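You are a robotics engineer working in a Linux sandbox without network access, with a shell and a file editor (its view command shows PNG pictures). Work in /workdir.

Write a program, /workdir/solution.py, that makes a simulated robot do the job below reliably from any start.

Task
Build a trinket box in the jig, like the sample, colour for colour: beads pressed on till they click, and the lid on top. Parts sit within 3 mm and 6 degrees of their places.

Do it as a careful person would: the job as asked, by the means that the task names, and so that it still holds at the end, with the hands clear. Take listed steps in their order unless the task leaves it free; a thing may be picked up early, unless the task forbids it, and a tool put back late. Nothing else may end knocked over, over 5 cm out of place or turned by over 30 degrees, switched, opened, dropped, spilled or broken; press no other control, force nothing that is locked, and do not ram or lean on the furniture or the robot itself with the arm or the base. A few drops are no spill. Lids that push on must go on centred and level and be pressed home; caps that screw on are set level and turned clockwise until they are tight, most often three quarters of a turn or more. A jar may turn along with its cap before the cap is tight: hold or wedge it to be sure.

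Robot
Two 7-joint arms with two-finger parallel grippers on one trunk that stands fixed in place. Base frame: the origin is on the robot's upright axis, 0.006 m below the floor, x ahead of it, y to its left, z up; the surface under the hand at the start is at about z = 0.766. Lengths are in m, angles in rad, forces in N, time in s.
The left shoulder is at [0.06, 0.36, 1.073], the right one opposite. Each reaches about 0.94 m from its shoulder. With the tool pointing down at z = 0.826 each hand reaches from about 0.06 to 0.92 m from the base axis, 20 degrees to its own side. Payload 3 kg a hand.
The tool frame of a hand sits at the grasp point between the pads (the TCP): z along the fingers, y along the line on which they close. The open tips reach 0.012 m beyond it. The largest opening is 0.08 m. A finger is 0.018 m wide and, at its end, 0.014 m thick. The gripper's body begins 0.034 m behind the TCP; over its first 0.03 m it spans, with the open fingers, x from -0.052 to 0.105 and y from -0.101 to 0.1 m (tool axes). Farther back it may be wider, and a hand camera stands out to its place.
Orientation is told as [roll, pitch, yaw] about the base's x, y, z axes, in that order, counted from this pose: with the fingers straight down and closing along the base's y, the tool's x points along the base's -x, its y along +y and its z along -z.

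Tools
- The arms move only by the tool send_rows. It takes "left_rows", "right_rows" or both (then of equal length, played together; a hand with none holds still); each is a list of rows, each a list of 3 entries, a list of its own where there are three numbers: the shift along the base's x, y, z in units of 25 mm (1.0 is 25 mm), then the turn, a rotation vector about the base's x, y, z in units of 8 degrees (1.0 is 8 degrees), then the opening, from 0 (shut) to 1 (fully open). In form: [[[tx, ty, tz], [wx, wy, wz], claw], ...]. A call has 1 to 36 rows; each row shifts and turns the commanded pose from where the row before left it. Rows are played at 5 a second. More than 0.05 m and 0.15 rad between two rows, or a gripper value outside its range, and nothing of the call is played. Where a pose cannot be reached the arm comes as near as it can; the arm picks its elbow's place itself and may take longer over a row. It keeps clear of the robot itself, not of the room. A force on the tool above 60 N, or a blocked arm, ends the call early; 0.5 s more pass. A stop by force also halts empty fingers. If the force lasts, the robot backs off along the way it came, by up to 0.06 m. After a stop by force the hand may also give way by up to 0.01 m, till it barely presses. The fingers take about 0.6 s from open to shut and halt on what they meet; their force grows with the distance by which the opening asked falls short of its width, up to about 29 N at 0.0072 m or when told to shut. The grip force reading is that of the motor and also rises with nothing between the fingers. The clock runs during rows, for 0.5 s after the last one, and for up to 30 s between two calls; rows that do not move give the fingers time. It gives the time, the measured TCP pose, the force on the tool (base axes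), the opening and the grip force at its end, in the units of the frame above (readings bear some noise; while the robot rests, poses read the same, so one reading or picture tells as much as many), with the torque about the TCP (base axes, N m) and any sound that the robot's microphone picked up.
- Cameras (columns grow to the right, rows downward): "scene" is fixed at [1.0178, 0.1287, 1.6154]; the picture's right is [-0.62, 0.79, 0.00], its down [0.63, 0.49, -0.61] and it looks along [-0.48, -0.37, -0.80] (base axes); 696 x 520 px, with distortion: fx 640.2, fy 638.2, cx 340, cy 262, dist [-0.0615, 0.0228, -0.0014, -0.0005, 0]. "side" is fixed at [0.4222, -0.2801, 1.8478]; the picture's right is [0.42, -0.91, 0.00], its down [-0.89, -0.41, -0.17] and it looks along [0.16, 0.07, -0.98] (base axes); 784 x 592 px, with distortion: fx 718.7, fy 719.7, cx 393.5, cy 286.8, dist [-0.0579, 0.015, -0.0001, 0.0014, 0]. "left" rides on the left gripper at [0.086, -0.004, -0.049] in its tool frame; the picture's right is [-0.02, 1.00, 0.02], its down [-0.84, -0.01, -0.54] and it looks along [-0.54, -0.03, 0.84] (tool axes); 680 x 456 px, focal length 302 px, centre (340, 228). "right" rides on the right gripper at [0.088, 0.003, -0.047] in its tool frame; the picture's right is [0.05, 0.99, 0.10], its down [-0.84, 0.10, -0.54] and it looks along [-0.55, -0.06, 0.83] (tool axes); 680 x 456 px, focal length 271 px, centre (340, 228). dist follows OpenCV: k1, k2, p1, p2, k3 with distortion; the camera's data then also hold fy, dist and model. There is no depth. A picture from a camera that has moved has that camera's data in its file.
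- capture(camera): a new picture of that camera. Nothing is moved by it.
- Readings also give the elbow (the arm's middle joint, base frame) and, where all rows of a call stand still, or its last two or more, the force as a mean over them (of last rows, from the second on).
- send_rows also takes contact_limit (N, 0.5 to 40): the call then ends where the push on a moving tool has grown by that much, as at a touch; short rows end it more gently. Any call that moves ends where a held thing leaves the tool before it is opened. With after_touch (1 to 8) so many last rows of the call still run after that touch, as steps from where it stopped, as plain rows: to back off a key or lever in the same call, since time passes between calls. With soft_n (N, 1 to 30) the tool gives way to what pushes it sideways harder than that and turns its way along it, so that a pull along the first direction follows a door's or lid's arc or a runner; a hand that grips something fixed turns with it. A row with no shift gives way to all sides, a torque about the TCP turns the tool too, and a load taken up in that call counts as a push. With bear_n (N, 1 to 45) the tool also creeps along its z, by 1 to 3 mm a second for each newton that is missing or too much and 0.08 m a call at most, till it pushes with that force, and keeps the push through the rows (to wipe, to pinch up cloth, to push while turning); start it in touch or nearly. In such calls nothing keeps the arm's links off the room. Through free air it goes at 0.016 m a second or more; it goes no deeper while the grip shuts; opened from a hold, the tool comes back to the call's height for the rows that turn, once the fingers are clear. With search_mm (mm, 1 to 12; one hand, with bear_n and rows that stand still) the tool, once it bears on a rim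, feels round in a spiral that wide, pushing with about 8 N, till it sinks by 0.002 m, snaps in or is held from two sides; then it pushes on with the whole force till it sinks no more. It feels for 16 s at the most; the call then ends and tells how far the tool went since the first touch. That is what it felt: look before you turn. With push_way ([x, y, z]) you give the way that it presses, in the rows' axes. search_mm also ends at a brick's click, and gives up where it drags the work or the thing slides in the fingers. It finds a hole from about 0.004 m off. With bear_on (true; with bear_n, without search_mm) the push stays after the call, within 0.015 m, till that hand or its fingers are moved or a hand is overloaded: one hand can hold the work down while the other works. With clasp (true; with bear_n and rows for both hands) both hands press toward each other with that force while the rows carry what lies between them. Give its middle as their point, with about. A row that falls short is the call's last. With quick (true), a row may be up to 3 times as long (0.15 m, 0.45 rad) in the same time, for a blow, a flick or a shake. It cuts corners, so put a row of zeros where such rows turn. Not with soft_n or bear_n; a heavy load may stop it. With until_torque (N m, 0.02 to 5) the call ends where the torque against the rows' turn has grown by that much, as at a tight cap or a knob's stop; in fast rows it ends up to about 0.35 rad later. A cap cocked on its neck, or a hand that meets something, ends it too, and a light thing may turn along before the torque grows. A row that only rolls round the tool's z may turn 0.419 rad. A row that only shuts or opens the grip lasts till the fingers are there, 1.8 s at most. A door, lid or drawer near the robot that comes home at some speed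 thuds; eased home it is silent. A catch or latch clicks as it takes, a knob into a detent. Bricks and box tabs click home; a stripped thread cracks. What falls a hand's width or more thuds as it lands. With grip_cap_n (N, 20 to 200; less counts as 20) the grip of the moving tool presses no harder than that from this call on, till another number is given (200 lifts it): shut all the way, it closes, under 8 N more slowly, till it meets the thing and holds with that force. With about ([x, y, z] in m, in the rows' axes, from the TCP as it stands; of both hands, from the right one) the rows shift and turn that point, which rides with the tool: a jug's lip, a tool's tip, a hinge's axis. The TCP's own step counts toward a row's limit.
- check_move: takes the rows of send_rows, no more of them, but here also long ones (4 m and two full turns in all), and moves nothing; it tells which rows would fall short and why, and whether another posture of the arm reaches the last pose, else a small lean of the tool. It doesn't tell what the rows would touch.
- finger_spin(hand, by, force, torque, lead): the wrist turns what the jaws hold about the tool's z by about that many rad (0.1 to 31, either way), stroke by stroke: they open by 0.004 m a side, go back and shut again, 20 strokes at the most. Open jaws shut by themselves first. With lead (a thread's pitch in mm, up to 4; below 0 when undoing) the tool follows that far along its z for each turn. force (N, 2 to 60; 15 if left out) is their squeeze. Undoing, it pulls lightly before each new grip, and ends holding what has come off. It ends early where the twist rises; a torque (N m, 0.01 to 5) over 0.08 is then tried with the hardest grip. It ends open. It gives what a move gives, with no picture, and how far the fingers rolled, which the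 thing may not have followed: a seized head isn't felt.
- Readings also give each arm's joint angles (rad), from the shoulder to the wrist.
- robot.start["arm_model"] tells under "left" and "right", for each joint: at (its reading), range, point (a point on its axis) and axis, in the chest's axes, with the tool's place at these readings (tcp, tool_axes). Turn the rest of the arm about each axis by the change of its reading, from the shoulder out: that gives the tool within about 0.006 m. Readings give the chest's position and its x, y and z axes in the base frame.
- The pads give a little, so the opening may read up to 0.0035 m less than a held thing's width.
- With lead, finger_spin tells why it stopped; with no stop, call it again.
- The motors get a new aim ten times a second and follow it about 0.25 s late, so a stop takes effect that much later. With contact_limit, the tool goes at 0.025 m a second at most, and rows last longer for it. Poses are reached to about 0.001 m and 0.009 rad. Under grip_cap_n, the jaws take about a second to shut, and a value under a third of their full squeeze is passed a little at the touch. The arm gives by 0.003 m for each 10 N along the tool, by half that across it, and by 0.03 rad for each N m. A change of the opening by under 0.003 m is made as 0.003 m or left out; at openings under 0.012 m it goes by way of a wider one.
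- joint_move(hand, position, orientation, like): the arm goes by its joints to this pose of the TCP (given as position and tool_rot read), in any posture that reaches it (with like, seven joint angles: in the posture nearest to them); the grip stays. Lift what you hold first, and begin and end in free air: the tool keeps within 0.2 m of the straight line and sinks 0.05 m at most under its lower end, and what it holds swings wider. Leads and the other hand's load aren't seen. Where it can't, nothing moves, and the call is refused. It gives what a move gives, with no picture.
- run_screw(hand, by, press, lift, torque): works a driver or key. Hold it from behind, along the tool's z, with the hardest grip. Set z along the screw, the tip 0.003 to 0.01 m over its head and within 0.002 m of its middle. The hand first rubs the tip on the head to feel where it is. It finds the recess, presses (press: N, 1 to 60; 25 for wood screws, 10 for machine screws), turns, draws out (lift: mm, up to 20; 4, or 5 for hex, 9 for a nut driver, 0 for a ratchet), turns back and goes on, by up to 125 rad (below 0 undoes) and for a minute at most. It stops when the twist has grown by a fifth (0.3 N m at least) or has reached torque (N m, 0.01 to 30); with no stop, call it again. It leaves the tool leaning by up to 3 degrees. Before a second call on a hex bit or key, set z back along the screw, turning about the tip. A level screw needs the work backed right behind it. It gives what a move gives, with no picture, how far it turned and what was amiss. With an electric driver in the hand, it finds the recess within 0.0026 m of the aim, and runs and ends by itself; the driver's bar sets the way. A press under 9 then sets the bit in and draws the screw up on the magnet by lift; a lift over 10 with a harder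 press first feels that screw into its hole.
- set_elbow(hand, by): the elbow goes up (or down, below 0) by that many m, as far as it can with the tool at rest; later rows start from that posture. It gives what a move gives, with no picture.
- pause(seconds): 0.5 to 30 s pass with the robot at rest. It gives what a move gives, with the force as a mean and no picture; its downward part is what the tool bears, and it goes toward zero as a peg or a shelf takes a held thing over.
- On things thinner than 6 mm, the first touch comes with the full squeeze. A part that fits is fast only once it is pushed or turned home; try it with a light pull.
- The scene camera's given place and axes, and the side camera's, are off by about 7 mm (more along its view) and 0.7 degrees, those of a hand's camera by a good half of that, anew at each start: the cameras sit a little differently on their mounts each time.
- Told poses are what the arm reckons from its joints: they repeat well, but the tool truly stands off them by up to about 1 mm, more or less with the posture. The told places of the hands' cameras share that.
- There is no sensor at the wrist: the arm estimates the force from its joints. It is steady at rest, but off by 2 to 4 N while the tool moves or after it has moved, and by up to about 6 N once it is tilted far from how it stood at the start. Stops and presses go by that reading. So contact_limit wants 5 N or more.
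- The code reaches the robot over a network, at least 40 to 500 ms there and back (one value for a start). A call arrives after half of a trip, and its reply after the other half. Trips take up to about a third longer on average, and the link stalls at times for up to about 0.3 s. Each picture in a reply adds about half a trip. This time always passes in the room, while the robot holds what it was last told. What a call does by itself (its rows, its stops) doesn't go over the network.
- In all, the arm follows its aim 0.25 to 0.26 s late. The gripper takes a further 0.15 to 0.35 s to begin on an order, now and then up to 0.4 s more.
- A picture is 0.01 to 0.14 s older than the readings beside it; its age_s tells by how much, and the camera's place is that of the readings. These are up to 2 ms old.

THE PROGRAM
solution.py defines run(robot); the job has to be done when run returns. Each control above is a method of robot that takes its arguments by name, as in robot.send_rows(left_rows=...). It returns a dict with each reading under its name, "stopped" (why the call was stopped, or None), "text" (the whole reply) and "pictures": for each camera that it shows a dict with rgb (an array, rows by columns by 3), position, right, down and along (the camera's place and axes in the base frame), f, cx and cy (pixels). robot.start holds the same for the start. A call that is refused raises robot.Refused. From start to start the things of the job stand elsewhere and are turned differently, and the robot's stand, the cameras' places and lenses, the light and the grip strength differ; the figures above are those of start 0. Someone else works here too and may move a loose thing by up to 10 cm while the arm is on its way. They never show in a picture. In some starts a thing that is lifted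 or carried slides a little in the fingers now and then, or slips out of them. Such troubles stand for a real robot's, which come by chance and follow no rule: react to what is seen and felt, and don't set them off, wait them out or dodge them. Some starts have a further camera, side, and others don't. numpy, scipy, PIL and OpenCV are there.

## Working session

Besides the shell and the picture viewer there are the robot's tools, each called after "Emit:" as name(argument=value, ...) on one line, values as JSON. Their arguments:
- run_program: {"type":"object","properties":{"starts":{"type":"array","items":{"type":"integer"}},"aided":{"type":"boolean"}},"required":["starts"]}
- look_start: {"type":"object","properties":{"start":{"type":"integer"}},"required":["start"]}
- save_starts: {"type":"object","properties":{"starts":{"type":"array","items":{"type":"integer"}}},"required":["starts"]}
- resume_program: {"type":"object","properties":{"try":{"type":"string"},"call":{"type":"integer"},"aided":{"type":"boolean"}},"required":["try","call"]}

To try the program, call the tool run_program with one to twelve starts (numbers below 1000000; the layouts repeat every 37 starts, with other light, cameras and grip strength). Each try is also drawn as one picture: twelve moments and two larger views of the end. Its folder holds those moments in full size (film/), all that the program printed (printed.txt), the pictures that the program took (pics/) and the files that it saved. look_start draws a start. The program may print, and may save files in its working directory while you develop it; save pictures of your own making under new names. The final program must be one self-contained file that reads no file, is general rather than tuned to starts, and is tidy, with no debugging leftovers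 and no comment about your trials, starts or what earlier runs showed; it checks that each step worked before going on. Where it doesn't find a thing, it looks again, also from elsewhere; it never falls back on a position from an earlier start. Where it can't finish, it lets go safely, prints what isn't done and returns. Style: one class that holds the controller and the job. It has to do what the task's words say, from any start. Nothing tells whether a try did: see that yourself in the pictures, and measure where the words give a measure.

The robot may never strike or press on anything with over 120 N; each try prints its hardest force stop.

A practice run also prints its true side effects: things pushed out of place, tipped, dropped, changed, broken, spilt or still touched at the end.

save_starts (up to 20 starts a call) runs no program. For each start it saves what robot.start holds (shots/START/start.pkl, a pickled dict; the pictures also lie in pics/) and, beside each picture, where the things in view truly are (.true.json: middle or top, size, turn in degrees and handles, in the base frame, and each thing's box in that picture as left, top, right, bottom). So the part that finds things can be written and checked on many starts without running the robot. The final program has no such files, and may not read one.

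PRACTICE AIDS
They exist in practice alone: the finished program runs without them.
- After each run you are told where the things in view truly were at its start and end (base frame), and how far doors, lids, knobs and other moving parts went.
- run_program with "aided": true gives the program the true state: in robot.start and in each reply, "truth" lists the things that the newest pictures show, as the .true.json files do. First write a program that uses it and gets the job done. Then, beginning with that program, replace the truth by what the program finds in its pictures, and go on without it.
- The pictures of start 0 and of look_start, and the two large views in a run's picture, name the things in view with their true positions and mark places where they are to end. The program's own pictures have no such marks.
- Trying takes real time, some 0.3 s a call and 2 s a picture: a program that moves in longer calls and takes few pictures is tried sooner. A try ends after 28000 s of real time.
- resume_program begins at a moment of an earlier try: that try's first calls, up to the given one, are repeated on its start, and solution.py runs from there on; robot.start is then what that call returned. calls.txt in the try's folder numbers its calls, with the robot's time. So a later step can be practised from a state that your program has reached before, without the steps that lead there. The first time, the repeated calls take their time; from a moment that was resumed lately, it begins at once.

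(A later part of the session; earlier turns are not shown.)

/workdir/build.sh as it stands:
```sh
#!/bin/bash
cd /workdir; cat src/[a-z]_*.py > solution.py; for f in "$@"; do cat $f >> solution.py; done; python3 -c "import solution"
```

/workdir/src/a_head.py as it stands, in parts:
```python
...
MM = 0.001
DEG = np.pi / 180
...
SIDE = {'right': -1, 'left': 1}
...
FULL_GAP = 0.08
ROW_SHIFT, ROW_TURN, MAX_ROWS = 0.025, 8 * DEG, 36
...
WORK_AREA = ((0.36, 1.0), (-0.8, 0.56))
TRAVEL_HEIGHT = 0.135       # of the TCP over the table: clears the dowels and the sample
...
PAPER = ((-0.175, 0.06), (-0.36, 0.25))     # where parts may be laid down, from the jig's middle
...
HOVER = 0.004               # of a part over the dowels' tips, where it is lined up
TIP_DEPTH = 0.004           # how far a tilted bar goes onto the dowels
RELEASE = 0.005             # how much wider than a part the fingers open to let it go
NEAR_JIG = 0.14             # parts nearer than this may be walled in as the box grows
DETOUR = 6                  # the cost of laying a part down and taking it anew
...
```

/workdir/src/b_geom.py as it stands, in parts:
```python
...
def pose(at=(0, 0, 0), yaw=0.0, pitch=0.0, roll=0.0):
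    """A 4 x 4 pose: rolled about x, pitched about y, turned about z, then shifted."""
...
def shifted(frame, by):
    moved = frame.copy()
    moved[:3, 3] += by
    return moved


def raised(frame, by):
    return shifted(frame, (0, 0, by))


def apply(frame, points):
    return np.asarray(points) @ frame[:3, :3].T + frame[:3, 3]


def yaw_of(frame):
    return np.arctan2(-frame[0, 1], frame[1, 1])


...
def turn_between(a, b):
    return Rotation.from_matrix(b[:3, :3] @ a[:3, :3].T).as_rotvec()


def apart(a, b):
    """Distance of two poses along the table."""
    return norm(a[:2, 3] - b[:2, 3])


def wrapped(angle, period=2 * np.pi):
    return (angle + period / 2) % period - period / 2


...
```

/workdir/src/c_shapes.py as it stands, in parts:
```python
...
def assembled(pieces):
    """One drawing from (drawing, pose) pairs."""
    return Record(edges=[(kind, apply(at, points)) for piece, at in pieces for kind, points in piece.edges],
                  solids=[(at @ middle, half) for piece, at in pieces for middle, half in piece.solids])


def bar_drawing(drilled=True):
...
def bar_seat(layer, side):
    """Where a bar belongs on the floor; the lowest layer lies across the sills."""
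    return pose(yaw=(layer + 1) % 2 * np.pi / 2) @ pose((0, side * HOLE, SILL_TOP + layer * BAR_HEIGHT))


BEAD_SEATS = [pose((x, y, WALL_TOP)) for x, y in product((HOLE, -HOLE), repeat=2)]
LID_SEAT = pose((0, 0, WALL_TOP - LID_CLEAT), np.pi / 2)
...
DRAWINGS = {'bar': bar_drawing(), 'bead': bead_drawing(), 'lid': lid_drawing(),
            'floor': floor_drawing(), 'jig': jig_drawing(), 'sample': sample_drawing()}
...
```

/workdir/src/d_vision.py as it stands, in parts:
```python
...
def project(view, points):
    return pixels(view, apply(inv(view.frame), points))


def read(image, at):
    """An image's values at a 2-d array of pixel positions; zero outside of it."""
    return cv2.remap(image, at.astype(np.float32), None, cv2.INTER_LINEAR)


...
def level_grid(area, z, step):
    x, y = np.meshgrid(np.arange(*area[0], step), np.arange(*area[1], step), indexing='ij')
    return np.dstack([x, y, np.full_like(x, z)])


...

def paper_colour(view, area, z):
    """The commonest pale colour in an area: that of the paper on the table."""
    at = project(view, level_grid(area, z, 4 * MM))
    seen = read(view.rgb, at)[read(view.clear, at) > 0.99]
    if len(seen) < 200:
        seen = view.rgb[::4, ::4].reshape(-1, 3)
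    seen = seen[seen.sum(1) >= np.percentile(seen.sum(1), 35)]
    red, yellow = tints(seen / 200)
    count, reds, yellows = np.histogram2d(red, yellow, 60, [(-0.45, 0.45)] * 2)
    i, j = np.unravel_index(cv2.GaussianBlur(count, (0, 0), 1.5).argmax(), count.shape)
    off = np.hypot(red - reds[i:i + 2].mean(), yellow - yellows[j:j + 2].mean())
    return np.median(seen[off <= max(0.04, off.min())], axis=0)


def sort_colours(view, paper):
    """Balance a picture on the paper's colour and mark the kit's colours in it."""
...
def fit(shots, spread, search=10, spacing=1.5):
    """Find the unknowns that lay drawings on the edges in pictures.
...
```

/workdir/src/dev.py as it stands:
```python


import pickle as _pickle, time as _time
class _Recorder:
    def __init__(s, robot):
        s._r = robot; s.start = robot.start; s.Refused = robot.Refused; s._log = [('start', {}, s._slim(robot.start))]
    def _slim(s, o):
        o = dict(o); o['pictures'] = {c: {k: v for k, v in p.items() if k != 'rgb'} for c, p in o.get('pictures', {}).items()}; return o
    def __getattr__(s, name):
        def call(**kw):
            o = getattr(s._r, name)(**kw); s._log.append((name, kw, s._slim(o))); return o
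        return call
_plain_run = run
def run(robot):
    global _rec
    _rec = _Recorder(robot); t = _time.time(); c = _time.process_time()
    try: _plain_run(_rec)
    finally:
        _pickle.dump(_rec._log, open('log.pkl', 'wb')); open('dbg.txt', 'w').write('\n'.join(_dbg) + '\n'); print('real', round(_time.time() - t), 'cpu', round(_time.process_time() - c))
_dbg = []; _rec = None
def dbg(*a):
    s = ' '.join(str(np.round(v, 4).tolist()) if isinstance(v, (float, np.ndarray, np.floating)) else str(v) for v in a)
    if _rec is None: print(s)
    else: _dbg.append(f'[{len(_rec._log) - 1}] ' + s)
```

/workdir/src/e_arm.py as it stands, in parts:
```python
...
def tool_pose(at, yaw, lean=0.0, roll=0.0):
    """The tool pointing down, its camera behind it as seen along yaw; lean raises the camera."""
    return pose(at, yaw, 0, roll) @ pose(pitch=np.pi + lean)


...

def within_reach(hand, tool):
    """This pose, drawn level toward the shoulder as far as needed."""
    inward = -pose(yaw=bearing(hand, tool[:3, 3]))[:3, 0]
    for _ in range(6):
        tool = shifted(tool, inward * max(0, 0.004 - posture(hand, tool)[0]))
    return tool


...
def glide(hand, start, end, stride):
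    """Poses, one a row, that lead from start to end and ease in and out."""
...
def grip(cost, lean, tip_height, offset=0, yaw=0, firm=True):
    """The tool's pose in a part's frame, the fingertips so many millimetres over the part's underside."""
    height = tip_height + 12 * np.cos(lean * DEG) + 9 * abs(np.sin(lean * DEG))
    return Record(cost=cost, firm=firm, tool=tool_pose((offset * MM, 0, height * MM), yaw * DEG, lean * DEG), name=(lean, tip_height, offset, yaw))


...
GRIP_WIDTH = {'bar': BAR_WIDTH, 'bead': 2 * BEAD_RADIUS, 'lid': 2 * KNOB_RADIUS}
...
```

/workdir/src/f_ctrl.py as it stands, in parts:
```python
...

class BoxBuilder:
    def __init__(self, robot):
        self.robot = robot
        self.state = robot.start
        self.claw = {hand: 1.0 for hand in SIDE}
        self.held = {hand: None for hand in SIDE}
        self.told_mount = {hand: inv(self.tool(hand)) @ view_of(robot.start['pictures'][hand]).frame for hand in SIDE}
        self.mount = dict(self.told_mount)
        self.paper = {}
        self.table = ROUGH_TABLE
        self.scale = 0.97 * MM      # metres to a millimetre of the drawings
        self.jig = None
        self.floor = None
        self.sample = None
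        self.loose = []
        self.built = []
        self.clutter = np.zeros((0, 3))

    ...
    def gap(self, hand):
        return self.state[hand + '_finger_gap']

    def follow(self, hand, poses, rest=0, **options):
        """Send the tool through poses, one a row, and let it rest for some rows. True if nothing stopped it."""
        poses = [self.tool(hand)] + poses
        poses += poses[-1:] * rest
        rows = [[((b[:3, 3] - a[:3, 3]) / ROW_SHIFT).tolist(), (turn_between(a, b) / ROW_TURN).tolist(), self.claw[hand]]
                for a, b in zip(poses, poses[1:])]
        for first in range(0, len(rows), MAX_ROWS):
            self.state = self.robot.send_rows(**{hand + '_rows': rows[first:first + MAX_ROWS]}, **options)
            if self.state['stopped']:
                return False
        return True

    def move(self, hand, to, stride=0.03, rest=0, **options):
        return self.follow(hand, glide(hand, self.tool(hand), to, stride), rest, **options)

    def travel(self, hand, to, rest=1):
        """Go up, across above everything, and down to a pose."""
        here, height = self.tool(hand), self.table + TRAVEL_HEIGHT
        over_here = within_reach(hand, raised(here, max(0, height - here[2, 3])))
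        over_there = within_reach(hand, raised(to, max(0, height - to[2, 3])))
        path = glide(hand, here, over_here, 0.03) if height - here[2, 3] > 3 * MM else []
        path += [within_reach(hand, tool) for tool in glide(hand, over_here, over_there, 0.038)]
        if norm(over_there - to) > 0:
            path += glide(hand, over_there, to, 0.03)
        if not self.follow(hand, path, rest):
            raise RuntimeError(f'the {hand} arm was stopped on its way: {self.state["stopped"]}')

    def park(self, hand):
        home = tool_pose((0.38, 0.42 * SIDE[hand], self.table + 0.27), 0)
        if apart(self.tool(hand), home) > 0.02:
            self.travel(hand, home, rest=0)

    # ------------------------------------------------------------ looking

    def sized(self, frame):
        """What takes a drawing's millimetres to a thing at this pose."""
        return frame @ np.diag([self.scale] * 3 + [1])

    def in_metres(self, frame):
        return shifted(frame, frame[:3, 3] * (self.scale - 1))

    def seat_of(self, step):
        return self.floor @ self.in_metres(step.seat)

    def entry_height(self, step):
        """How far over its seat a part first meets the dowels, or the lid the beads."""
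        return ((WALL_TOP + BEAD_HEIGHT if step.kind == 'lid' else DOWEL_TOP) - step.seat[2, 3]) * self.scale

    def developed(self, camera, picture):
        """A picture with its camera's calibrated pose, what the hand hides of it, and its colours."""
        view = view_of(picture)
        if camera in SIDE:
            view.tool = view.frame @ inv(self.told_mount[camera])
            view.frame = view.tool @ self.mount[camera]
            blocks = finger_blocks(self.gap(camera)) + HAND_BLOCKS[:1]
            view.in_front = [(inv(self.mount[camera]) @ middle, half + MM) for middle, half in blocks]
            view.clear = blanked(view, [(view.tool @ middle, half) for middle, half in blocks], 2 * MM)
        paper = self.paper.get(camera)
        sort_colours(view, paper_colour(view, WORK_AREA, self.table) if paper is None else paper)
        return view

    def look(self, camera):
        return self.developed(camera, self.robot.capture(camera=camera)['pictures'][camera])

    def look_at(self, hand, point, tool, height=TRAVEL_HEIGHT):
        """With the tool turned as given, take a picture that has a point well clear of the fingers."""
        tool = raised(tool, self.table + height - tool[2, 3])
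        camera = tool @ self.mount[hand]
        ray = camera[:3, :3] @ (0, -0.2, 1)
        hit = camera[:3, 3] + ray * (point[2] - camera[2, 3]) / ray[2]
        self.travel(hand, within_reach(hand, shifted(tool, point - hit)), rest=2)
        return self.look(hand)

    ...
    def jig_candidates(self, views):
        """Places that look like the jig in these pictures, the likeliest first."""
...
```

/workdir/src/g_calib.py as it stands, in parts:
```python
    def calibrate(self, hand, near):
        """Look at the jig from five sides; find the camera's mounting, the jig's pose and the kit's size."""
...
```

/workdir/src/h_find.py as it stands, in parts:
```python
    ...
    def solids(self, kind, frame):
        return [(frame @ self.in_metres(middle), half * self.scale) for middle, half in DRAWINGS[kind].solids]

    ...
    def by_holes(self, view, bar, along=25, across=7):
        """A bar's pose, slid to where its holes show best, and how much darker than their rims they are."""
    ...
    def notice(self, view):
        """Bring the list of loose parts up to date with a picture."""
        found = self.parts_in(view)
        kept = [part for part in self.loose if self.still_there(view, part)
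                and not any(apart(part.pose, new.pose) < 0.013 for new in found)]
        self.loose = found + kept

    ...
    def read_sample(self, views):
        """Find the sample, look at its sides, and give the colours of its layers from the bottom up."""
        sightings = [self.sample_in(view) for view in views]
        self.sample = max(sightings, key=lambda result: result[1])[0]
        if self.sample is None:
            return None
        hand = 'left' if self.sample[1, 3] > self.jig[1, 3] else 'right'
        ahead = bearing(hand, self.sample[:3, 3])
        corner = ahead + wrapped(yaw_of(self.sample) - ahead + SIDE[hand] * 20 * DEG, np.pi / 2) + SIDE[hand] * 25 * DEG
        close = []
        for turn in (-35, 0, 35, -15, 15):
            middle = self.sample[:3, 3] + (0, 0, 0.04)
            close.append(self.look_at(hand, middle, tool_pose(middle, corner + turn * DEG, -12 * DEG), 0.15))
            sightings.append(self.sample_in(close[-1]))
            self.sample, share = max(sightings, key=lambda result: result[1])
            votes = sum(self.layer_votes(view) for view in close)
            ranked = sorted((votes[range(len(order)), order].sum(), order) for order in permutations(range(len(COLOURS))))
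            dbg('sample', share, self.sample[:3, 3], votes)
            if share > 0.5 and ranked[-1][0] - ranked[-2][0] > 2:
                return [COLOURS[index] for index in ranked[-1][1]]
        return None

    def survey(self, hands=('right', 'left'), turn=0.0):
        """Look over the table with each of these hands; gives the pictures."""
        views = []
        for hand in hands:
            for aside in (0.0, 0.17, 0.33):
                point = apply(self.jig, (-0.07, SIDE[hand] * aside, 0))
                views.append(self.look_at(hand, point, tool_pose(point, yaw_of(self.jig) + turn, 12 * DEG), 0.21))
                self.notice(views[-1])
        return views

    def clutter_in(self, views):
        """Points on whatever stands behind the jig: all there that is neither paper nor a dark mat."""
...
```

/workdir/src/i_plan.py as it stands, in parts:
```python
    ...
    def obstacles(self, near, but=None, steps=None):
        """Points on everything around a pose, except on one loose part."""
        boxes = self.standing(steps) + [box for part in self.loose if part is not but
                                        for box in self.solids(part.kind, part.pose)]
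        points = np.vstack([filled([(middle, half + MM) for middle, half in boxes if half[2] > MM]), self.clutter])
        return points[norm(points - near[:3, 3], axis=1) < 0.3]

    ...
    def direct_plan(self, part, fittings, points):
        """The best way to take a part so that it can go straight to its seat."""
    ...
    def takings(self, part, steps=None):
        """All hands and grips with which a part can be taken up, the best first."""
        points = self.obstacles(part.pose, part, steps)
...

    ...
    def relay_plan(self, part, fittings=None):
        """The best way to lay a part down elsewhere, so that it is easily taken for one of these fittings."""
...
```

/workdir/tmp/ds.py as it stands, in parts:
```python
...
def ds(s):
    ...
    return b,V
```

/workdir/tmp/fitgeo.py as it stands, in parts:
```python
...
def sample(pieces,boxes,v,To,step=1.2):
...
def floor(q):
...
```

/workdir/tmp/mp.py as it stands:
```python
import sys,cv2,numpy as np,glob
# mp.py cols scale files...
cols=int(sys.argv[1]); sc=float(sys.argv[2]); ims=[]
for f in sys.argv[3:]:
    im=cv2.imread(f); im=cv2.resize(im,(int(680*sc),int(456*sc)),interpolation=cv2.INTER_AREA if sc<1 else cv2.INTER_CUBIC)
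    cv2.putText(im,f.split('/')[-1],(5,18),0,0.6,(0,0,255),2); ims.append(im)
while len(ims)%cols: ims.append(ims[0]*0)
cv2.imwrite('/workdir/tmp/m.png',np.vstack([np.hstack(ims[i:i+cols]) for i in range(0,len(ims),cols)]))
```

```bash
cd /workdir && cat > src/j_work.py <<'EOF'

    # ------------------------------------------------------------ handling parts

    def take(self, plan):
        """Take a part off the table and lift it."""
        hand, part = plan.hand, plan.part
        self.claw[hand] = plan.take.opening / FULL_GAP
        self.travel(hand, raised(plan.take.tool, 0.09))
        if self.lower(hand, plan.take.tool) > 3 * MM:
            raise Mishap(f'something was in the way to the {part.kind}')
        self.set_gap(hand, 0)
        dbg('gap', self.gap(hand), 'tool err', (self.tool(hand) - plan.take.tool)[:3, 3] * 1000)
        if not -5 * MM < self.gap(hand) - GRIP_WIDTH[part.kind] * self.scale < MM:
            self.set_gap(hand, plan.take.opening)
            raise Mishap(f'the fingers missed the {part.kind}')
        self.held = Record(hand=hand, kind=part.kind, colour=part.colour, pose=inv(self.tool(hand)) @ plan.take.part)
        self.loose = [other for other in self.loose if other is not part]
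        self.rise(hand)

    def let_go(self, opening):
        hand, self.held = self.held.hand, None
        self.set_gap(hand, opening)
        self.rise(hand)

    def check_grip(self, view, rough=False):
        """Measure how the held part sits between the fingers."""
        held = self.held
        if self.gap(held.hand) < 5 * MM:
            raise Mishap(f'the {held.kind} slipped out')
        guess = held.pose
        if rough and held.kind == 'bar':
            guess = inv(view.tool) @ self.by_holes(view, view.tool @ guess, 14, 1)[0]

        def at(x):
            return pose(x[:3]) @ guess @ pose((0, 0, 0), *x[3:])
        x, share = fit([(view, DRAWINGS[held.kind], lambda x: inv(self.mount[held.hand]) @ self.sized(at(x)))],
                       PLAY[held.kind], search=16 if rough else 8, spacing=0.7 if held.kind == 'bead' else 1.5)
        change = inv(held.pose) @ at(x)
        dbg('in hand', round(share, 2), (change[:3, 3] * 1000).round(2), (Rotation.from_matrix(change[:3, :3]).as_rotvec() / DEG).round(2))
        if share > 0.4:
            held.pose = at(x)
        view.in_front += [(middle, half + 2 * MM) for middle, half in self.solids(held.kind, inv(self.mount[held.hand]) @ held.pose)]
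        return share > 0.4

    def check_floor(self, view):
        """Measure where the floor lies in the jig, as this hand sees it."""
        drawing = assembled([(DRAWINGS['floor'], pose())] + [(bar_drawing(drilled=False) if step.kind == 'bar'
                                                              else DRAWINGS[step.kind], step.seat) for step in self.built])
        x, share = fit([(view, drawing, lambda x: inv(view.frame) @ self.sized(self.floor @ pose(x[:3], x[3])))],
                       [1.2 * MM, 1.2 * MM, 0.7 * MM, 0.7 * DEG], search=8)
        dbg('floor', round(share, 2), (x[:3] * 1000).round(2), round(x[3] / DEG, 2))
        if share > 0.4:
            self.floor = self.floor @ pose(x[:3], x[3])
        return share > 0.4

    def put_down(self, put):
        hand, held = self.held.hand, self.held
        self.travel(hand, raised(put.tool, 0.09))
        self.check_grip(self.look(hand), rough=True)
        self.lower(hand, raised(put.part, 0.5 * MM) @ inv(held.pose))
        self.loose.append(Record(kind=held.kind, colour=held.colour, pose=put.part, upright=True, share=0, view=None))
        self.let_go(put.opening)

    def install(self, step, way):
        """Line the held part up over its seat and lower it onto it."""
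        hand, entry = self.held.hand, self.entry_height(step)

        def tool_at(height):
            return raised(self.seat_of(step), height) @ way.tilt @ inv(self.held.pose)

        self.travel(hand, tool_at(entry + 0.03))
        view = self.look(hand)
        self.check_grip(view, rough=True)
        self.check_floor(view)
        for _ in range(3):
            self.move(hand, tool_at(entry + HOVER), 0.008, rest=3)
            view = self.look(hand)
            self.check_grip(view)
            self.check_floor(view)
            dbg('hover off', ((self.tool(hand) - tool_at(entry + HOVER))[:3, 3] * 1000).round(2))
            if apart(self.tool(hand), tool_at(0)) < MM:
                break
        self.move(hand, tool_at(entry + 2 * MM), rest=1)
        depth = TIP_DEPTH if way.rolled else 8 * MM
        short = self.lower(hand, tool_at(entry - depth), stride=2 * MM)
        dbg('entered', round(short * 1000, 1), self.state[hand + '_ft_force'], self.state['stopped'])
        view = self.look(hand)
        self.check_grip(view)
        self.check_floor(view)
        if not way.rolled:
            short = self.lower(hand, tool_at(way.slide - (0 if way.slide else 1.5 * MM)))
            dbg('lowered', round(short * 1000, 1), self.state[hand + '_ft_force'], self.state['stopped'])
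        tool = self.tool(hand)
        if step.kind == 'bead':
            self.held = None
            self.set_gap(hand, 0.023)
            self.move(hand, raised(tool, 0.025), rest=1)
            self.look(hand)
            self.set_gap(hand, 0)
            top = self.seat_of(step)[:3, 3] + (0, 0, 0.009)
            tool = shifted(tool, top - apply(tool, (0, 0, 0.012 + 0.0085)))
            self.move(hand, raised(tool, 0.009), rest=1)
            for k in range(8, -16, -2):
                self.follow(hand, [raised(tool, k * MM)], 1)
                dbg('press', k, ((self.tool(hand) - tool)[:3, 3] * 1000).round(1), self.state[hand + '_ft_force'], self.state['stopped'], [l for l in self.state['text'].split('\n') if 'ound' in l or 'click' in l])
                if self.state[hand + '_ft_force'][2] > 42: break
            self.rise(hand)
        else:
            self.let_go(GRIP_WIDTH[step.kind] * self.scale + RELEASE)
        self.claw[hand] = 1
        self.look_at(hand, self.floor[:3, 3] + (0, 0, 0.04), tool_pose((0, 0, 0), yaw_of(tool), 10 * DEG), 0.16)

    # ------------------------------------------------------------ the job

    def plan_for(self, step, fittings, walls):
        """What to do next for a step: take a part to its seat, or first lay one where it can be taken."""
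        for part in self.loose:
            if apart(part.pose, self.jig) < NEAR_JIG and len(self.built) < len(walls) and not self.takings(part, walls):
                plan = self.relay_plan(part)
                if plan.cost < np.inf:
                    return plan
        parts = [part for part in self.loose if (part.kind, part.colour) == (step.kind, step.colour)]
        plans = [self.direct_plan(part, fittings, self.obstacles(part.pose, part)) for part in parts]
        if all(plan.cost > DETOUR for plan in plans):
            plans += [self.relay_plan(part, fittings) for part in parts]
        return min((plan for plan in plans if plan.cost < np.inf), default=None,
                   key=lambda plan: plan.cost + 10 * apart(plan.part.pose, self.jig) - 2 * (plan.part.view is self.last_view))

    def do_step(self, step, walls):
        fittings = self.fittings(step)
        for _ in range(12):
            plan = self.plan_for(step, fittings, walls)
            if plan is None:
                dbg('no plan')
                return False
            dbg('plan', step.kind, step.colour, len(self.built), plan.part.kind, plan.hand, plan.grip.name, round(plan.cost, 1), plan.part.pose[:2, 3], 'direct' if plan.fit else 'relay')
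            try:
                if plan.part.view is not self.last_view:
                    self.claw[plan.hand] = 1
                    point = plan.part.pose[:3, 3]
                    self.notice(self.look_at(plan.hand, point, tool_pose(point, yaw_of(plan.take.tool), 18 * DEG)))
                    continue
                self.take(plan)
                if plan.fit is None:
                    self.put_down(plan.put)
                    continue
                self.install(step, plan.fit)
                return True
            except Mishap as mishap:
                print(len(self.built), mishap)
                dbg('MISHAP', mishap)
                self.held = None
                self.rise(plan.hand)
                self.claw[plan.hand] = 1
                self.survey()
        return False

    def build(self):
        near = self.jig_candidates([self.developed(*item) for item in self.robot.start['pictures'].items()])[0]
        self.calibrate('left', near)
        views = self.survey(['left'])
        order = self.read_sample(views)
        self.calibrate('right', self.jig)
        views += self.survey(['right'])
        self.clutter = self.clutter_in(views)
        dbg(order, [(p.kind, p.colour) for p in self.loose])
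        walls = [Record(kind='bar', colour=colour, seat=bar_seat(layer, side))
                 for layer, colour in enumerate(order) for side in (-1, 1)]
        beads = [Record(kind='bead', colour=None, seat=seat) for seat in BEAD_SEATS]
        for step in walls + beads + [Record(kind='lid', colour=None, seat=LID_SEAT)]:
            if not self.do_step(step, walls):
                print('not done', len(self.built))
                break
            self.built.append(step)
        for hand in SIDE:
            self.park(hand)


def run(robot):
    BoxBuilder(robot).build()
EOF
python3 - <<'EOF'
p='/workdir/src/f_ctrl.py'; s=open(p).read()
old=s[s.index("    def follow(self"):s.index("    # ------------------------------------------------------------ looking")]
new='''    def follow(self, hand, poses, rest=0, **options):
        """Send the tool through poses, one a row, and let it rest for some rows. True if nothing stopped it."""
        poses = [self.aim[hand]] + poses
        poses += poses[-1:] * rest
        rows = [[((b[:3, 3] - a[:3, 3]) / ROW_SHIFT).tolist(), (turn_between(a, b) / ROW_TURN).tolist(), self.claw[hand]]
                for a, b in zip(poses, poses[1:])]
        for first in range(0, len(rows), MAX_ROWS):
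            self.state = self.robot.send_rows(**{hand + '_rows': rows[first:first + MAX_ROWS]}, **options)
            if self.state['stopped']:
                self.aim[hand] = self.tool(hand)
                return False
        self.aim[hand] = poses[-1]
        return True

    def mend_aim(self, hand):
        """A free tool at rest stands where it was told to, but for the arm's finest step: learn that place from it."""
        aim, tool = self.aim[hand], self.tool(hand)
        shift, turn = tool[:3, 3] - aim[:3, 3], turn_between(aim, tool)
        share = 0.3 if norm(shift) < 1.2 * MM and norm(turn) < 0.6 * DEG else 1.0
        if share == 1: dbg('aim off', (shift * 1000).round(1), (turn / DEG).round(1))
        self.aim[hand] = shifted(aim, share * shift)
        self.aim[hand][:3, :3] = Rotation.from_rotvec(share * turn).as_matrix() @ aim[:3, :3]

    def go(self, hand, path, rest):
        """Follow a path through free air."""
        if not self.follow(hand, path, rest):
            raise Mishap(f'the {hand} arm was stopped: {self.state["stopped"]}')
        if rest > 1:
            self.mend_aim(hand)

    def move(self, hand, to, stride=0.02, rest=2):
        self.go(hand, glide(hand, self.aim[hand], to, stride), rest)

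    def lower(self, hand, to, force=7, stride=0.005):
        """Go down to a pose, slowly and only until a touch; gives the height that was left."""
        self.follow(hand, glide(hand, self.aim[hand], to, stride), 1, contact_limit=force)
        return self.tool(hand)[2, 3] - to[2, 3]

    def overhead(self, hand, tool):
        return within_reach(hand, raised(tool, max(0, self.table + TRAVEL_HEIGHT - tool[2, 3])))

    def rise(self, hand):
        if self.aim[hand][2, 3] < self.table + TRAVEL_HEIGHT - 5 * MM:
            top = raised(self.aim[hand], self.table + TRAVEL_HEIGHT - self.aim[hand][2, 3])
            self.go(hand, [within_reach(hand, tool, 0) for tool in glide(hand, self.aim[hand], top, 0.016)], 2)

    def travel(self, hand, to):
        """With the other hand out of the way, go up, across above everything, and down to a pose."""
        if self.working not in (None, hand):
            self.park(self.working)
        self.working = hand
        self.rise(hand)
        above = self.overhead(hand, to)
        path = [within_reach(hand, tool) for tool in glide(hand, self.aim[hand], above, 0.036)]
        self.go(hand, path + (glide(hand, above, to, 0.02) if norm(above - to) > 0 else []), 2)

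    def park(self, hand):
        self.travel(hand, tool_pose((0.38, 0.42 * SIDE[hand], self.table + 0.27), 0))
        self.working = None

    def set_gap(self, hand, gap):
        self.claw[hand] = gap / FULL_GAP
        self.follow(hand, [], 3)

'''
s=s.replace(old,new)
s=s.replace("        self.held = {hand: None for hand in SIDE}\n","        self.aim = {hand: self.tool(hand) for hand in SIDE}\n        self.working = 'right'\n        self.held = None\n        self.last_view = None\n")
s=s.replace("        self.paper = {}\n","")
s=s.replace("""        paper = self.paper.get(camera)
        sort_colours(view, paper_colour(view, WORK_AREA, self.table) if paper is None else paper)
""","""        grid = level_grid(WORK_AREA, self.table, 4 * MM) if self.jig is None else apply(self.jig, level_grid(PAPER, 0, 3 * MM))
        sort_colours(view, paper_colour(view, grid))
""")
s=s.replace("        return self.developed(camera, self.robot.capture(camera=camera)['pictures'][camera])","        self.last_view = self.developed(camera, self.robot.capture(camera=camera)['pictures'][camera])\n        return self.last_view")
s=s.replace("point - hit)), rest=2)","point - hit)))")
s=s.replace("class BoxBuilder:",'class Mishap(Exception):\n    """Something went otherwise than planned."""\n\n\nclass BoxBuilder:')
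open(p,'w').write(s)
p='/workdir/src/d_vision.py'; s=open(p).read()
s=s.replace('''def paper_colour(view, area, z):
    """The commonest pale colour in an area: that of the paper on the table."""
    at = project(view, level_grid(area, z, 4 * MM))''','''def paper_colour(view, grid):
    """The commonest pale colour at a grid of points: that of the paper on the table."""
    at = project(view, grid)''')
open(p,'w').write(s)
p='/workdir/src/e_arm.py'; s=open(p).read()
s=s.replace("def within_reach(hand, tool):","def within_reach(hand, tool, slack=4 * MM):").replace("0.004 - posture","slack - posture")
s+='''# How far a part may sit off in the fingers: along the tool's axes, then its own yaw, pitch and roll.
PLAY = {kind: np.multiply(play, [MM] * 3 + [DEG] * 3) for kind, play in
        {'bar': (1.5, 0.6, 1.2, 0.4, 2.5, 0.4), 'bead': (1.2, 0.6, 0.8, 0.01, 0.01, 0.01), 'lid': (1.5, 0.6, 1.2, 3, 2, 2)}.items()}
'''
open(p,'w').write(s)
p='/workdir/tmp/ds.py'; s=open(p).read()
import re
s=re.sub(r"    for v in V: sort_colours.*\n","",s)
open(p,'w').write(s)
EOF
./build.sh src/dev.py
```

```text
(no output)
```

Emit:
run_program(starts=[22,1,4])

```text
start 22: the program crashed; ended at 137 s after 50 calls; force stops 0; side effects: none; picture: runs/008_start22/film.png
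truly, at the start (base frame, m): purple drilled bar middle [0.556, 0.005, 0.772], turned -106.0 degrees; purple drilled bar middle [0.648, -0.306, 0.772], turned -168.0 degrees; plain drilled bar middle [0.702, -0.063, 0.772], turned -160.0 degrees; plain drilled bar middle [0.648, -0.464, 0.772], turned -127.0 degrees; green drilled bar middle [0.66, 0.055, 0.772], turned -162.0 degrees; green drilled bar middle [0.66, -0.26, 0.772], turned -161.0 degrees; pink drilled bar middle [0.702, -0.35, 0.772], turned 159.0 degrees; pink drilled bar middle [0.65, 0.098, 0.772], turned -179.0 degrees; knobbed stick lid middle [0.776, -0.478, 0.781], turned 36.0 degrees; corner bead middle [0.588, -0.061, 0.774], turned -126.0 degrees; corner bead middle [0.556, -0.095, 0.774], turned -106.0 degrees; corner bead middle [0.701, 0.006, 0.774], turned 12.0 degrees; corner bead middle [0.571, -0.355, 0.774], turned -163.0 degrees; dowelled stick floor middle [0.719, -0.165, 0.803], turned -91.0 degrees
truly, at the end (base frame, m): purple drilled bar middle [0.556, 0.005, 0.772], turned -106.0 degrees; purple drilled bar middle [0.648, -0.306, 0.772], turned -168.0 degrees; plain drilled bar middle [0.702, -0.063, 0.772], turned -160.0 degrees; plain drilled bar middle [0.648, -0.464, 0.772], turned -127.0 degrees; green drilled bar middle [0.66, 0.055, 0.772], turned -162.0 degrees; green drilled bar middle [0.66, -0.26, 0.772], turned -161.0 degrees; pink drilled bar middle [0.702, -0.35, 0.772], turned 159.0 degrees; pink drilled bar middle [0.65, 0.098, 0.772], turned -179.0 degrees; knobbed stick lid middle [0.776, -0.478, 0.781], turned 36.0 degrees; corner bead middle [0.588, -0.061, 0.774], turned -126.0 degrees; corner bead middle [0.556, -0.095, 0.774], turned -106.0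 degrees; corner bead middle [0.701, 0.006, 0.774], turned 12.0 degrees; corner bead middle [0.571, -0.355, 0.774], turned -163.0 degrees; wood chip middle [0.914, -0.547, 0.844], turned -116.0 degrees; wood chip middle [1.004, -0.588, 0.844], turned -16.0 degrees; green turf mat middle [1.033, -0.515, 0.84], turned -91.0 degrees
real 148 cpu 49
Traceback (most recent call last):
  File "solution.py", line 1254, in run
    try: _plain_run(_rec)
         ~~~~~~~~~~^^^^^^
  File "solution.py", line 1237, in run
    BoxBuilder(robot).build()
    ~~~~~~~~~~~~~~~~~~~~~~~^^
  File "solution.py", line 1225, in build
    for layer, colour in enumerate(order) for side in (-1, 1)]
                         ~~~~~~~~~^^^^^^^
TypeError: 'NoneType' object is not iterable

start 1: the program crashed; ended at 157 s after 50 calls; force stops 0; side effects: none; picture: runs/008_start1/film.png
truly, at the start (base frame, m): purple drilled bar middle [0.748, -0.034, 0.756], turned -12.0 degrees; purple drilled bar middle [0.737, -0.511, 0.756], turned -59.0 degrees; plain drilled bar middle [0.563, -0.375, 0.756], turned -170.0 degrees; plain drilled bar middle [0.601, -0.014, 0.756], turned 14.0 degrees; green drilled bar middle [0.748, -0.093, 0.756], turned -15.0 degrees; green drilled bar middle [0.576, -0.171, 0.756], turned 79.0 degrees; pink drilled bar middle [0.628, 0.024, 0.756], turned 14.0 degrees; pink drilled bar middle [0.639, -0.325, 0.756], turned 176.0 degrees; knobbed stick lid middle [0.606, -0.499, 0.764], turned -142.0 degrees; corner bead middle [0.664, -0.101, 0.758], turned 85.0 degrees; corner bead middle [0.661, -0.28, 0.758], turned -165.0 degrees; corner bead middle [0.545, -0.25, 0.758], turned -132.0 degrees; corner bead middle [0.549, -0.138,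 0.758], turned -171.0 degrees; dowelled stick floor middle [0.708, -0.196, 0.786], turned -96.0 degrees; sample trinket box middle [0.707, 0.149, 0.795], turned -99.0 degrees; cotton rag middle [0.745, 0.391, 0.751], its own corners [[0.601, 0.527, 0.752], [0.607, 0.267, 0.752], [0.872, 0.266, 0.751], [0.867, 0.525, 0.752]], 100% lying open
truly, at the end (base frame, m): purple drilled bar middle [0.748, -0.034, 0.756], turned -12.0 degrees; purple drilled bar middle [0.737, -0.511, 0.756], turned -59.0 degrees; plain drilled bar middle [0.563, -0.375, 0.756], turned -170.0 degrees; plain drilled bar middle [0.601, -0.014, 0.756], turned 14.0 degrees; green drilled bar middle [0.748, -0.093, 0.756], turned -15.0 degrees; green drilled bar middle [0.576, -0.171, 0.756], turned 79.0 degrees; pink drilled bar middle [0.628, 0.024, 0.756], turned 14.0 degrees; pink drilled bar middle [0.639, -0.325, 0.756], turned 176.0 degrees; knobbed stick lid middle [0.606, -0.499, 0.764], turned -142.0 degrees; corner bead middle [0.664, -0.101, 0.758], turned 85.0 degrees; corner bead middle [0.661, -0.28, 0.758], turned -165.0 degrees; corner bead middle [0.545, -0.25, 0.758], turned -132.0 degrees; corner bead middle [0.549, -0.138, 0.758], turned -171.0 degrees; wood chip middle [0.866, -0.595, 0.828], turned -121.0 degrees; green turf mat middle [0.986, -0.575, 0.824], turned -96.0 degrees; striped stick panel middle [1.006, -0.552, 0.925], turned -92.0 degrees
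real 159 cpu 49
Traceback (most recent call last):
  File "solution.py", line 1254, in run
    try: _plain_run(_rec)
         ~~~~~~~~~~^^^^^^
  File "solution.py", line 1237, in run
    BoxBuilder(robot).build()
    ~~~~~~~~~~~~~~~~~~~~~~~^^
  File "solution.py", line 1225, in build
    for layer, colour in enumerate(order) for side in (-1, 1)]
                         ~~~~~~~~~^^^^^^^
TypeError: 'NoneType' object is not iterable

start 4: the program crashed; ended at 139 s after 50 calls; force stops 0; side effects: none; picture: runs/008_start4/film.png
truly, at the start (base frame, m): purple drilled bar middle [0.887, -0.316, 0.764], turned -102.0 degrees; purple drilled bar middle [0.846, -0.389, 0.764], turned -84.0 degrees; plain drilled bar middle [0.781, 0.031, 0.764], turned 65.0 degrees; plain drilled bar middle [0.829, 0.094, 0.764], turned -19.0 degrees; green drilled bar middle [0.665, -0.013, 0.764], turned -157.0 degrees; green drilled bar middle [0.75, 0.138, 0.764], turned 4.0 degrees; pink drilled bar middle [0.82, -0.219, 0.764], turned -173.0 degrees; pink drilled bar middle [0.746, -0.458, 0.764], turned 134.0 degrees; knobbed stick lid middle [0.706, -0.256, 0.772], turned -94.0 degrees; corner bead middle [0.712, 0.098, 0.766], turned -170.0 degrees; corner bead middle [0.656, -0.075, 0.766], turned 103.0 degrees; corner bead middle [0.711, -0.166, 0.766], turned -26.0 degrees; corner bead middle [0.619, 0.119, 0.766], turned -51.0 degrees; sample trinket box middle [0.751, 0.242, 0.803], turned -83.0 degrees
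truly, at the end (base frame, m): purple drilled bar middle [0.887, -0.316, 0.764], turned -102.0 degrees; purple drilled bar middle [0.846, -0.389, 0.764], turned -84.0 degrees; plain drilled bar middle [0.781, 0.031, 0.764], turned 65.0 degrees; plain drilled bar middle [0.829, 0.094, 0.764], turned -19.0 degrees; green drilled bar middle [0.665, -0.013, 0.764], turned -157.0 degrees; green drilled bar middle [0.75, 0.138, 0.764], turned 4.0 degrees; pink drilled bar middle [0.82, -0.219, 0.764], turned -173.0 degrees; pink drilled bar middle [0.746, -0.458, 0.764], turned 134.0 degrees; knobbed stick lid middle [0.706, -0.256, 0.772], turned -94.0 degrees; corner bead middle [0.712, 0.098, 0.766], turned -170.0 degrees; corner bead middle [0.656, -0.075, 0.766], turned 103.0 degrees; corner bead middle [0.711, -0.166, 0.766], turned -26.0 degrees; corner bead middle [0.619, 0.119, 0.766], turned -51.0 degrees; wood chip middle [1.034, -0.458, 0.836], turned -111.0 degrees; dowelled stick floor middle [0.805, -0.094, 0.794], turned -86.0 degrees; green turf mat middle [1.148, -0.416, 0.832], turned -86.0 degrees
real 148 cpu 49
Traceback (most recent call last):
  File "solution.py", line 1254, in run
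    try: _plain_run(_rec)
         ~~~~~~~~~~^^^^^^
  File "solution.py", line 1237, in run
    BoxBuilder(robot).build()
    ~~~~~~~~~~~~~~~~~~~~~~~^^
  File "solution.py", line 1225, in build
    for layer, colour in enumerate(order) for side in (-1, 1)]
                         ~~~~~~~~~^^^^^^^
TypeError: 'NoneType' object is not iterable
```

```bash
cd /workdir && cut -c1-260 runs/008_start1/dbg.txt; wc -l solution.py; python3 tmp/mp.py 3 0.7 $(ls runs/008_start1/pics/*left.png | tail -8) $(ls runs/008_start1/pics/*right.png | tail -1)
```

```text
[13] calib left 0.7782 [1.9978, 3.601, 0.3431, 0.0234, -0.0551, -0.0968, -4.8266, 0.8499, 7.8321, 0.0315, -0.0305] [0.2433, 0.1007, 0.3012, 0.0259, -0.0634, 0.0091, -0.0443, 0.0145, 0.0548, -0.0268, -0.0016]
[15] aim off [1.1, 0.3, -1.0] [-0.2, 0.1, -0.1]
[22] sample 0.8075 [0.7262, 0.1462, 0.7523] [[1.0, 0.0, 0.0, 0.0], [0.0, 0.0, 0.0, 0.0], [0.0, 0.0, 1.0, 0.0], [0.0, 0.0, 0.0, 0.0]]
[24] sample 0.8075 [0.7262, 0.1462, 0.7523] [[1.0, 0.0, 0.0, 0.0], [0.0, 0.0, 0.0, 0.0], [0.0, 0.0, 1.0, 0.0], [0.0, 0.0, 0.0, 0.0]]
[26] sample 0.8075 [0.7262, 0.1462, 0.7523] [[1.0, 0.0, 0.0, 0.0], [0.0, 1.0, 0.0, 0.0], [0.0, 0.0, 1.0, 0.0], [0.0, 0.0, 0.0, 1.0]]
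[28] sample 0.8075 [0.7262, 0.1462, 0.7523] [[1.0, 0.0, 0.0, 0.0], [0.0, 1.0, 0.0, 0.0], [0.0, 0.0, 1.0, 0.0], [0.0, 0.0, 0.0, 1.0]]
[30] sample 0.8075 [0.7262, 0.1462, 0.7523] [[1.0, 0.0, 0.0, 0.0], [0.0, 2.0, 0.0, 0.0], [0.0, 0.0, 1.0, 0.0], [0.0, 0.0, 0.0, 2.0]]
[43] calib right 0.8454 [0.6804, -4.2091, -0.7309, -0.4762, -0.0024, -0.4005, 2.6059, -0.2167, -0.5052, 0.3165, 0.0035] [0.1162, -0.4866, 0.6161, -0.103, 0.0387, -0.4676, -0.0263, -0.045, -0.0111, 0.4582, -0.0032]
[50] None [('lid', None), ('bar', 'purple'), ('bar', 'pink'), ('bar', 'plain'), ('bead', None), ('bead', None), ('bar', 'green'), ('bar', 'green'), ('bead', None), ('bead', None), ('bar', 'purple'), ('bar', 'pink'), ('bar', 'plain')]
1261 solution.py
```

View /workdir/tmp/m.png

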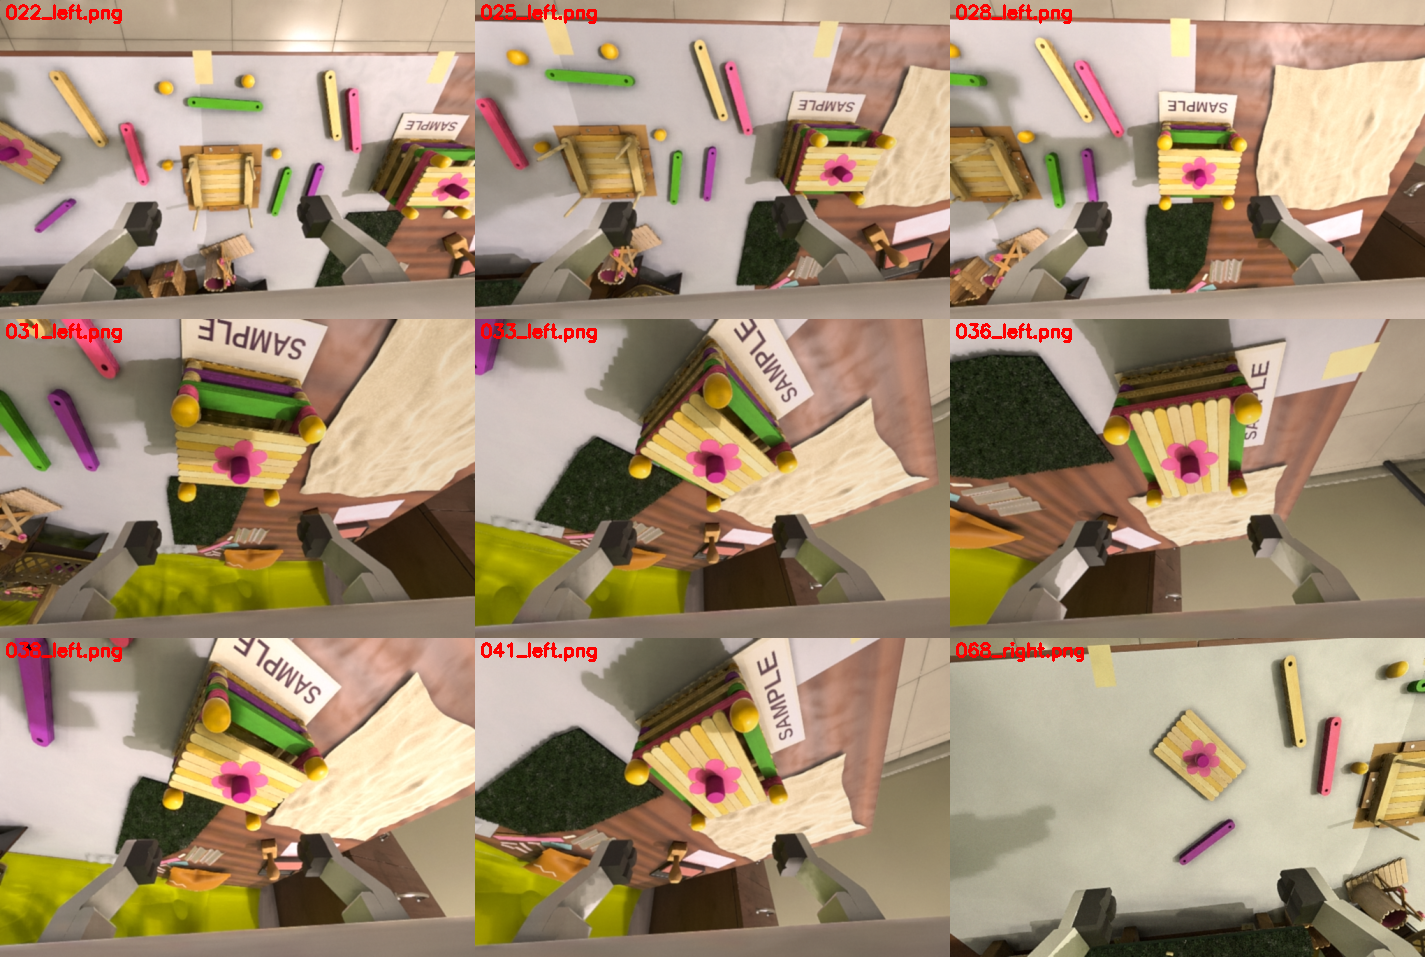

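```bash
cd /workdir && python3 - <<'EOF'
p='/workdir/src/h_find.py'; s=open(p).read()
old=s[s.index("        corner = ahead"):s.index("            sightings.append(")]
new='''        facing = ahead + wrapped(yaw_of(self.sample) - ahead, np.pi / 2)
        close = []
        for turn in (0, 90, -90, 20, 70):
            yaw = facing + SIDE[hand] * turn * DEG
            foot = apply(pose(self.sample[:3, 3], yaw), (-0.05, 0, 0.02))
            close.append(self.look_at(hand, foot, tool_pose(foot, yaw, -8 * DEG), 0.15))
'''
s=s.replace(old,new).replace("ranked[-2][0] > 2:","ranked[-2][0] > 1.3:").replace("(-0.07, SIDE[hand] * aside, 0)","(-0.035, SIDE[hand] * aside, 0)")
open(p,'w').write(s)
EOF
./build.sh src/dev.py
```

```text
(no output)
```

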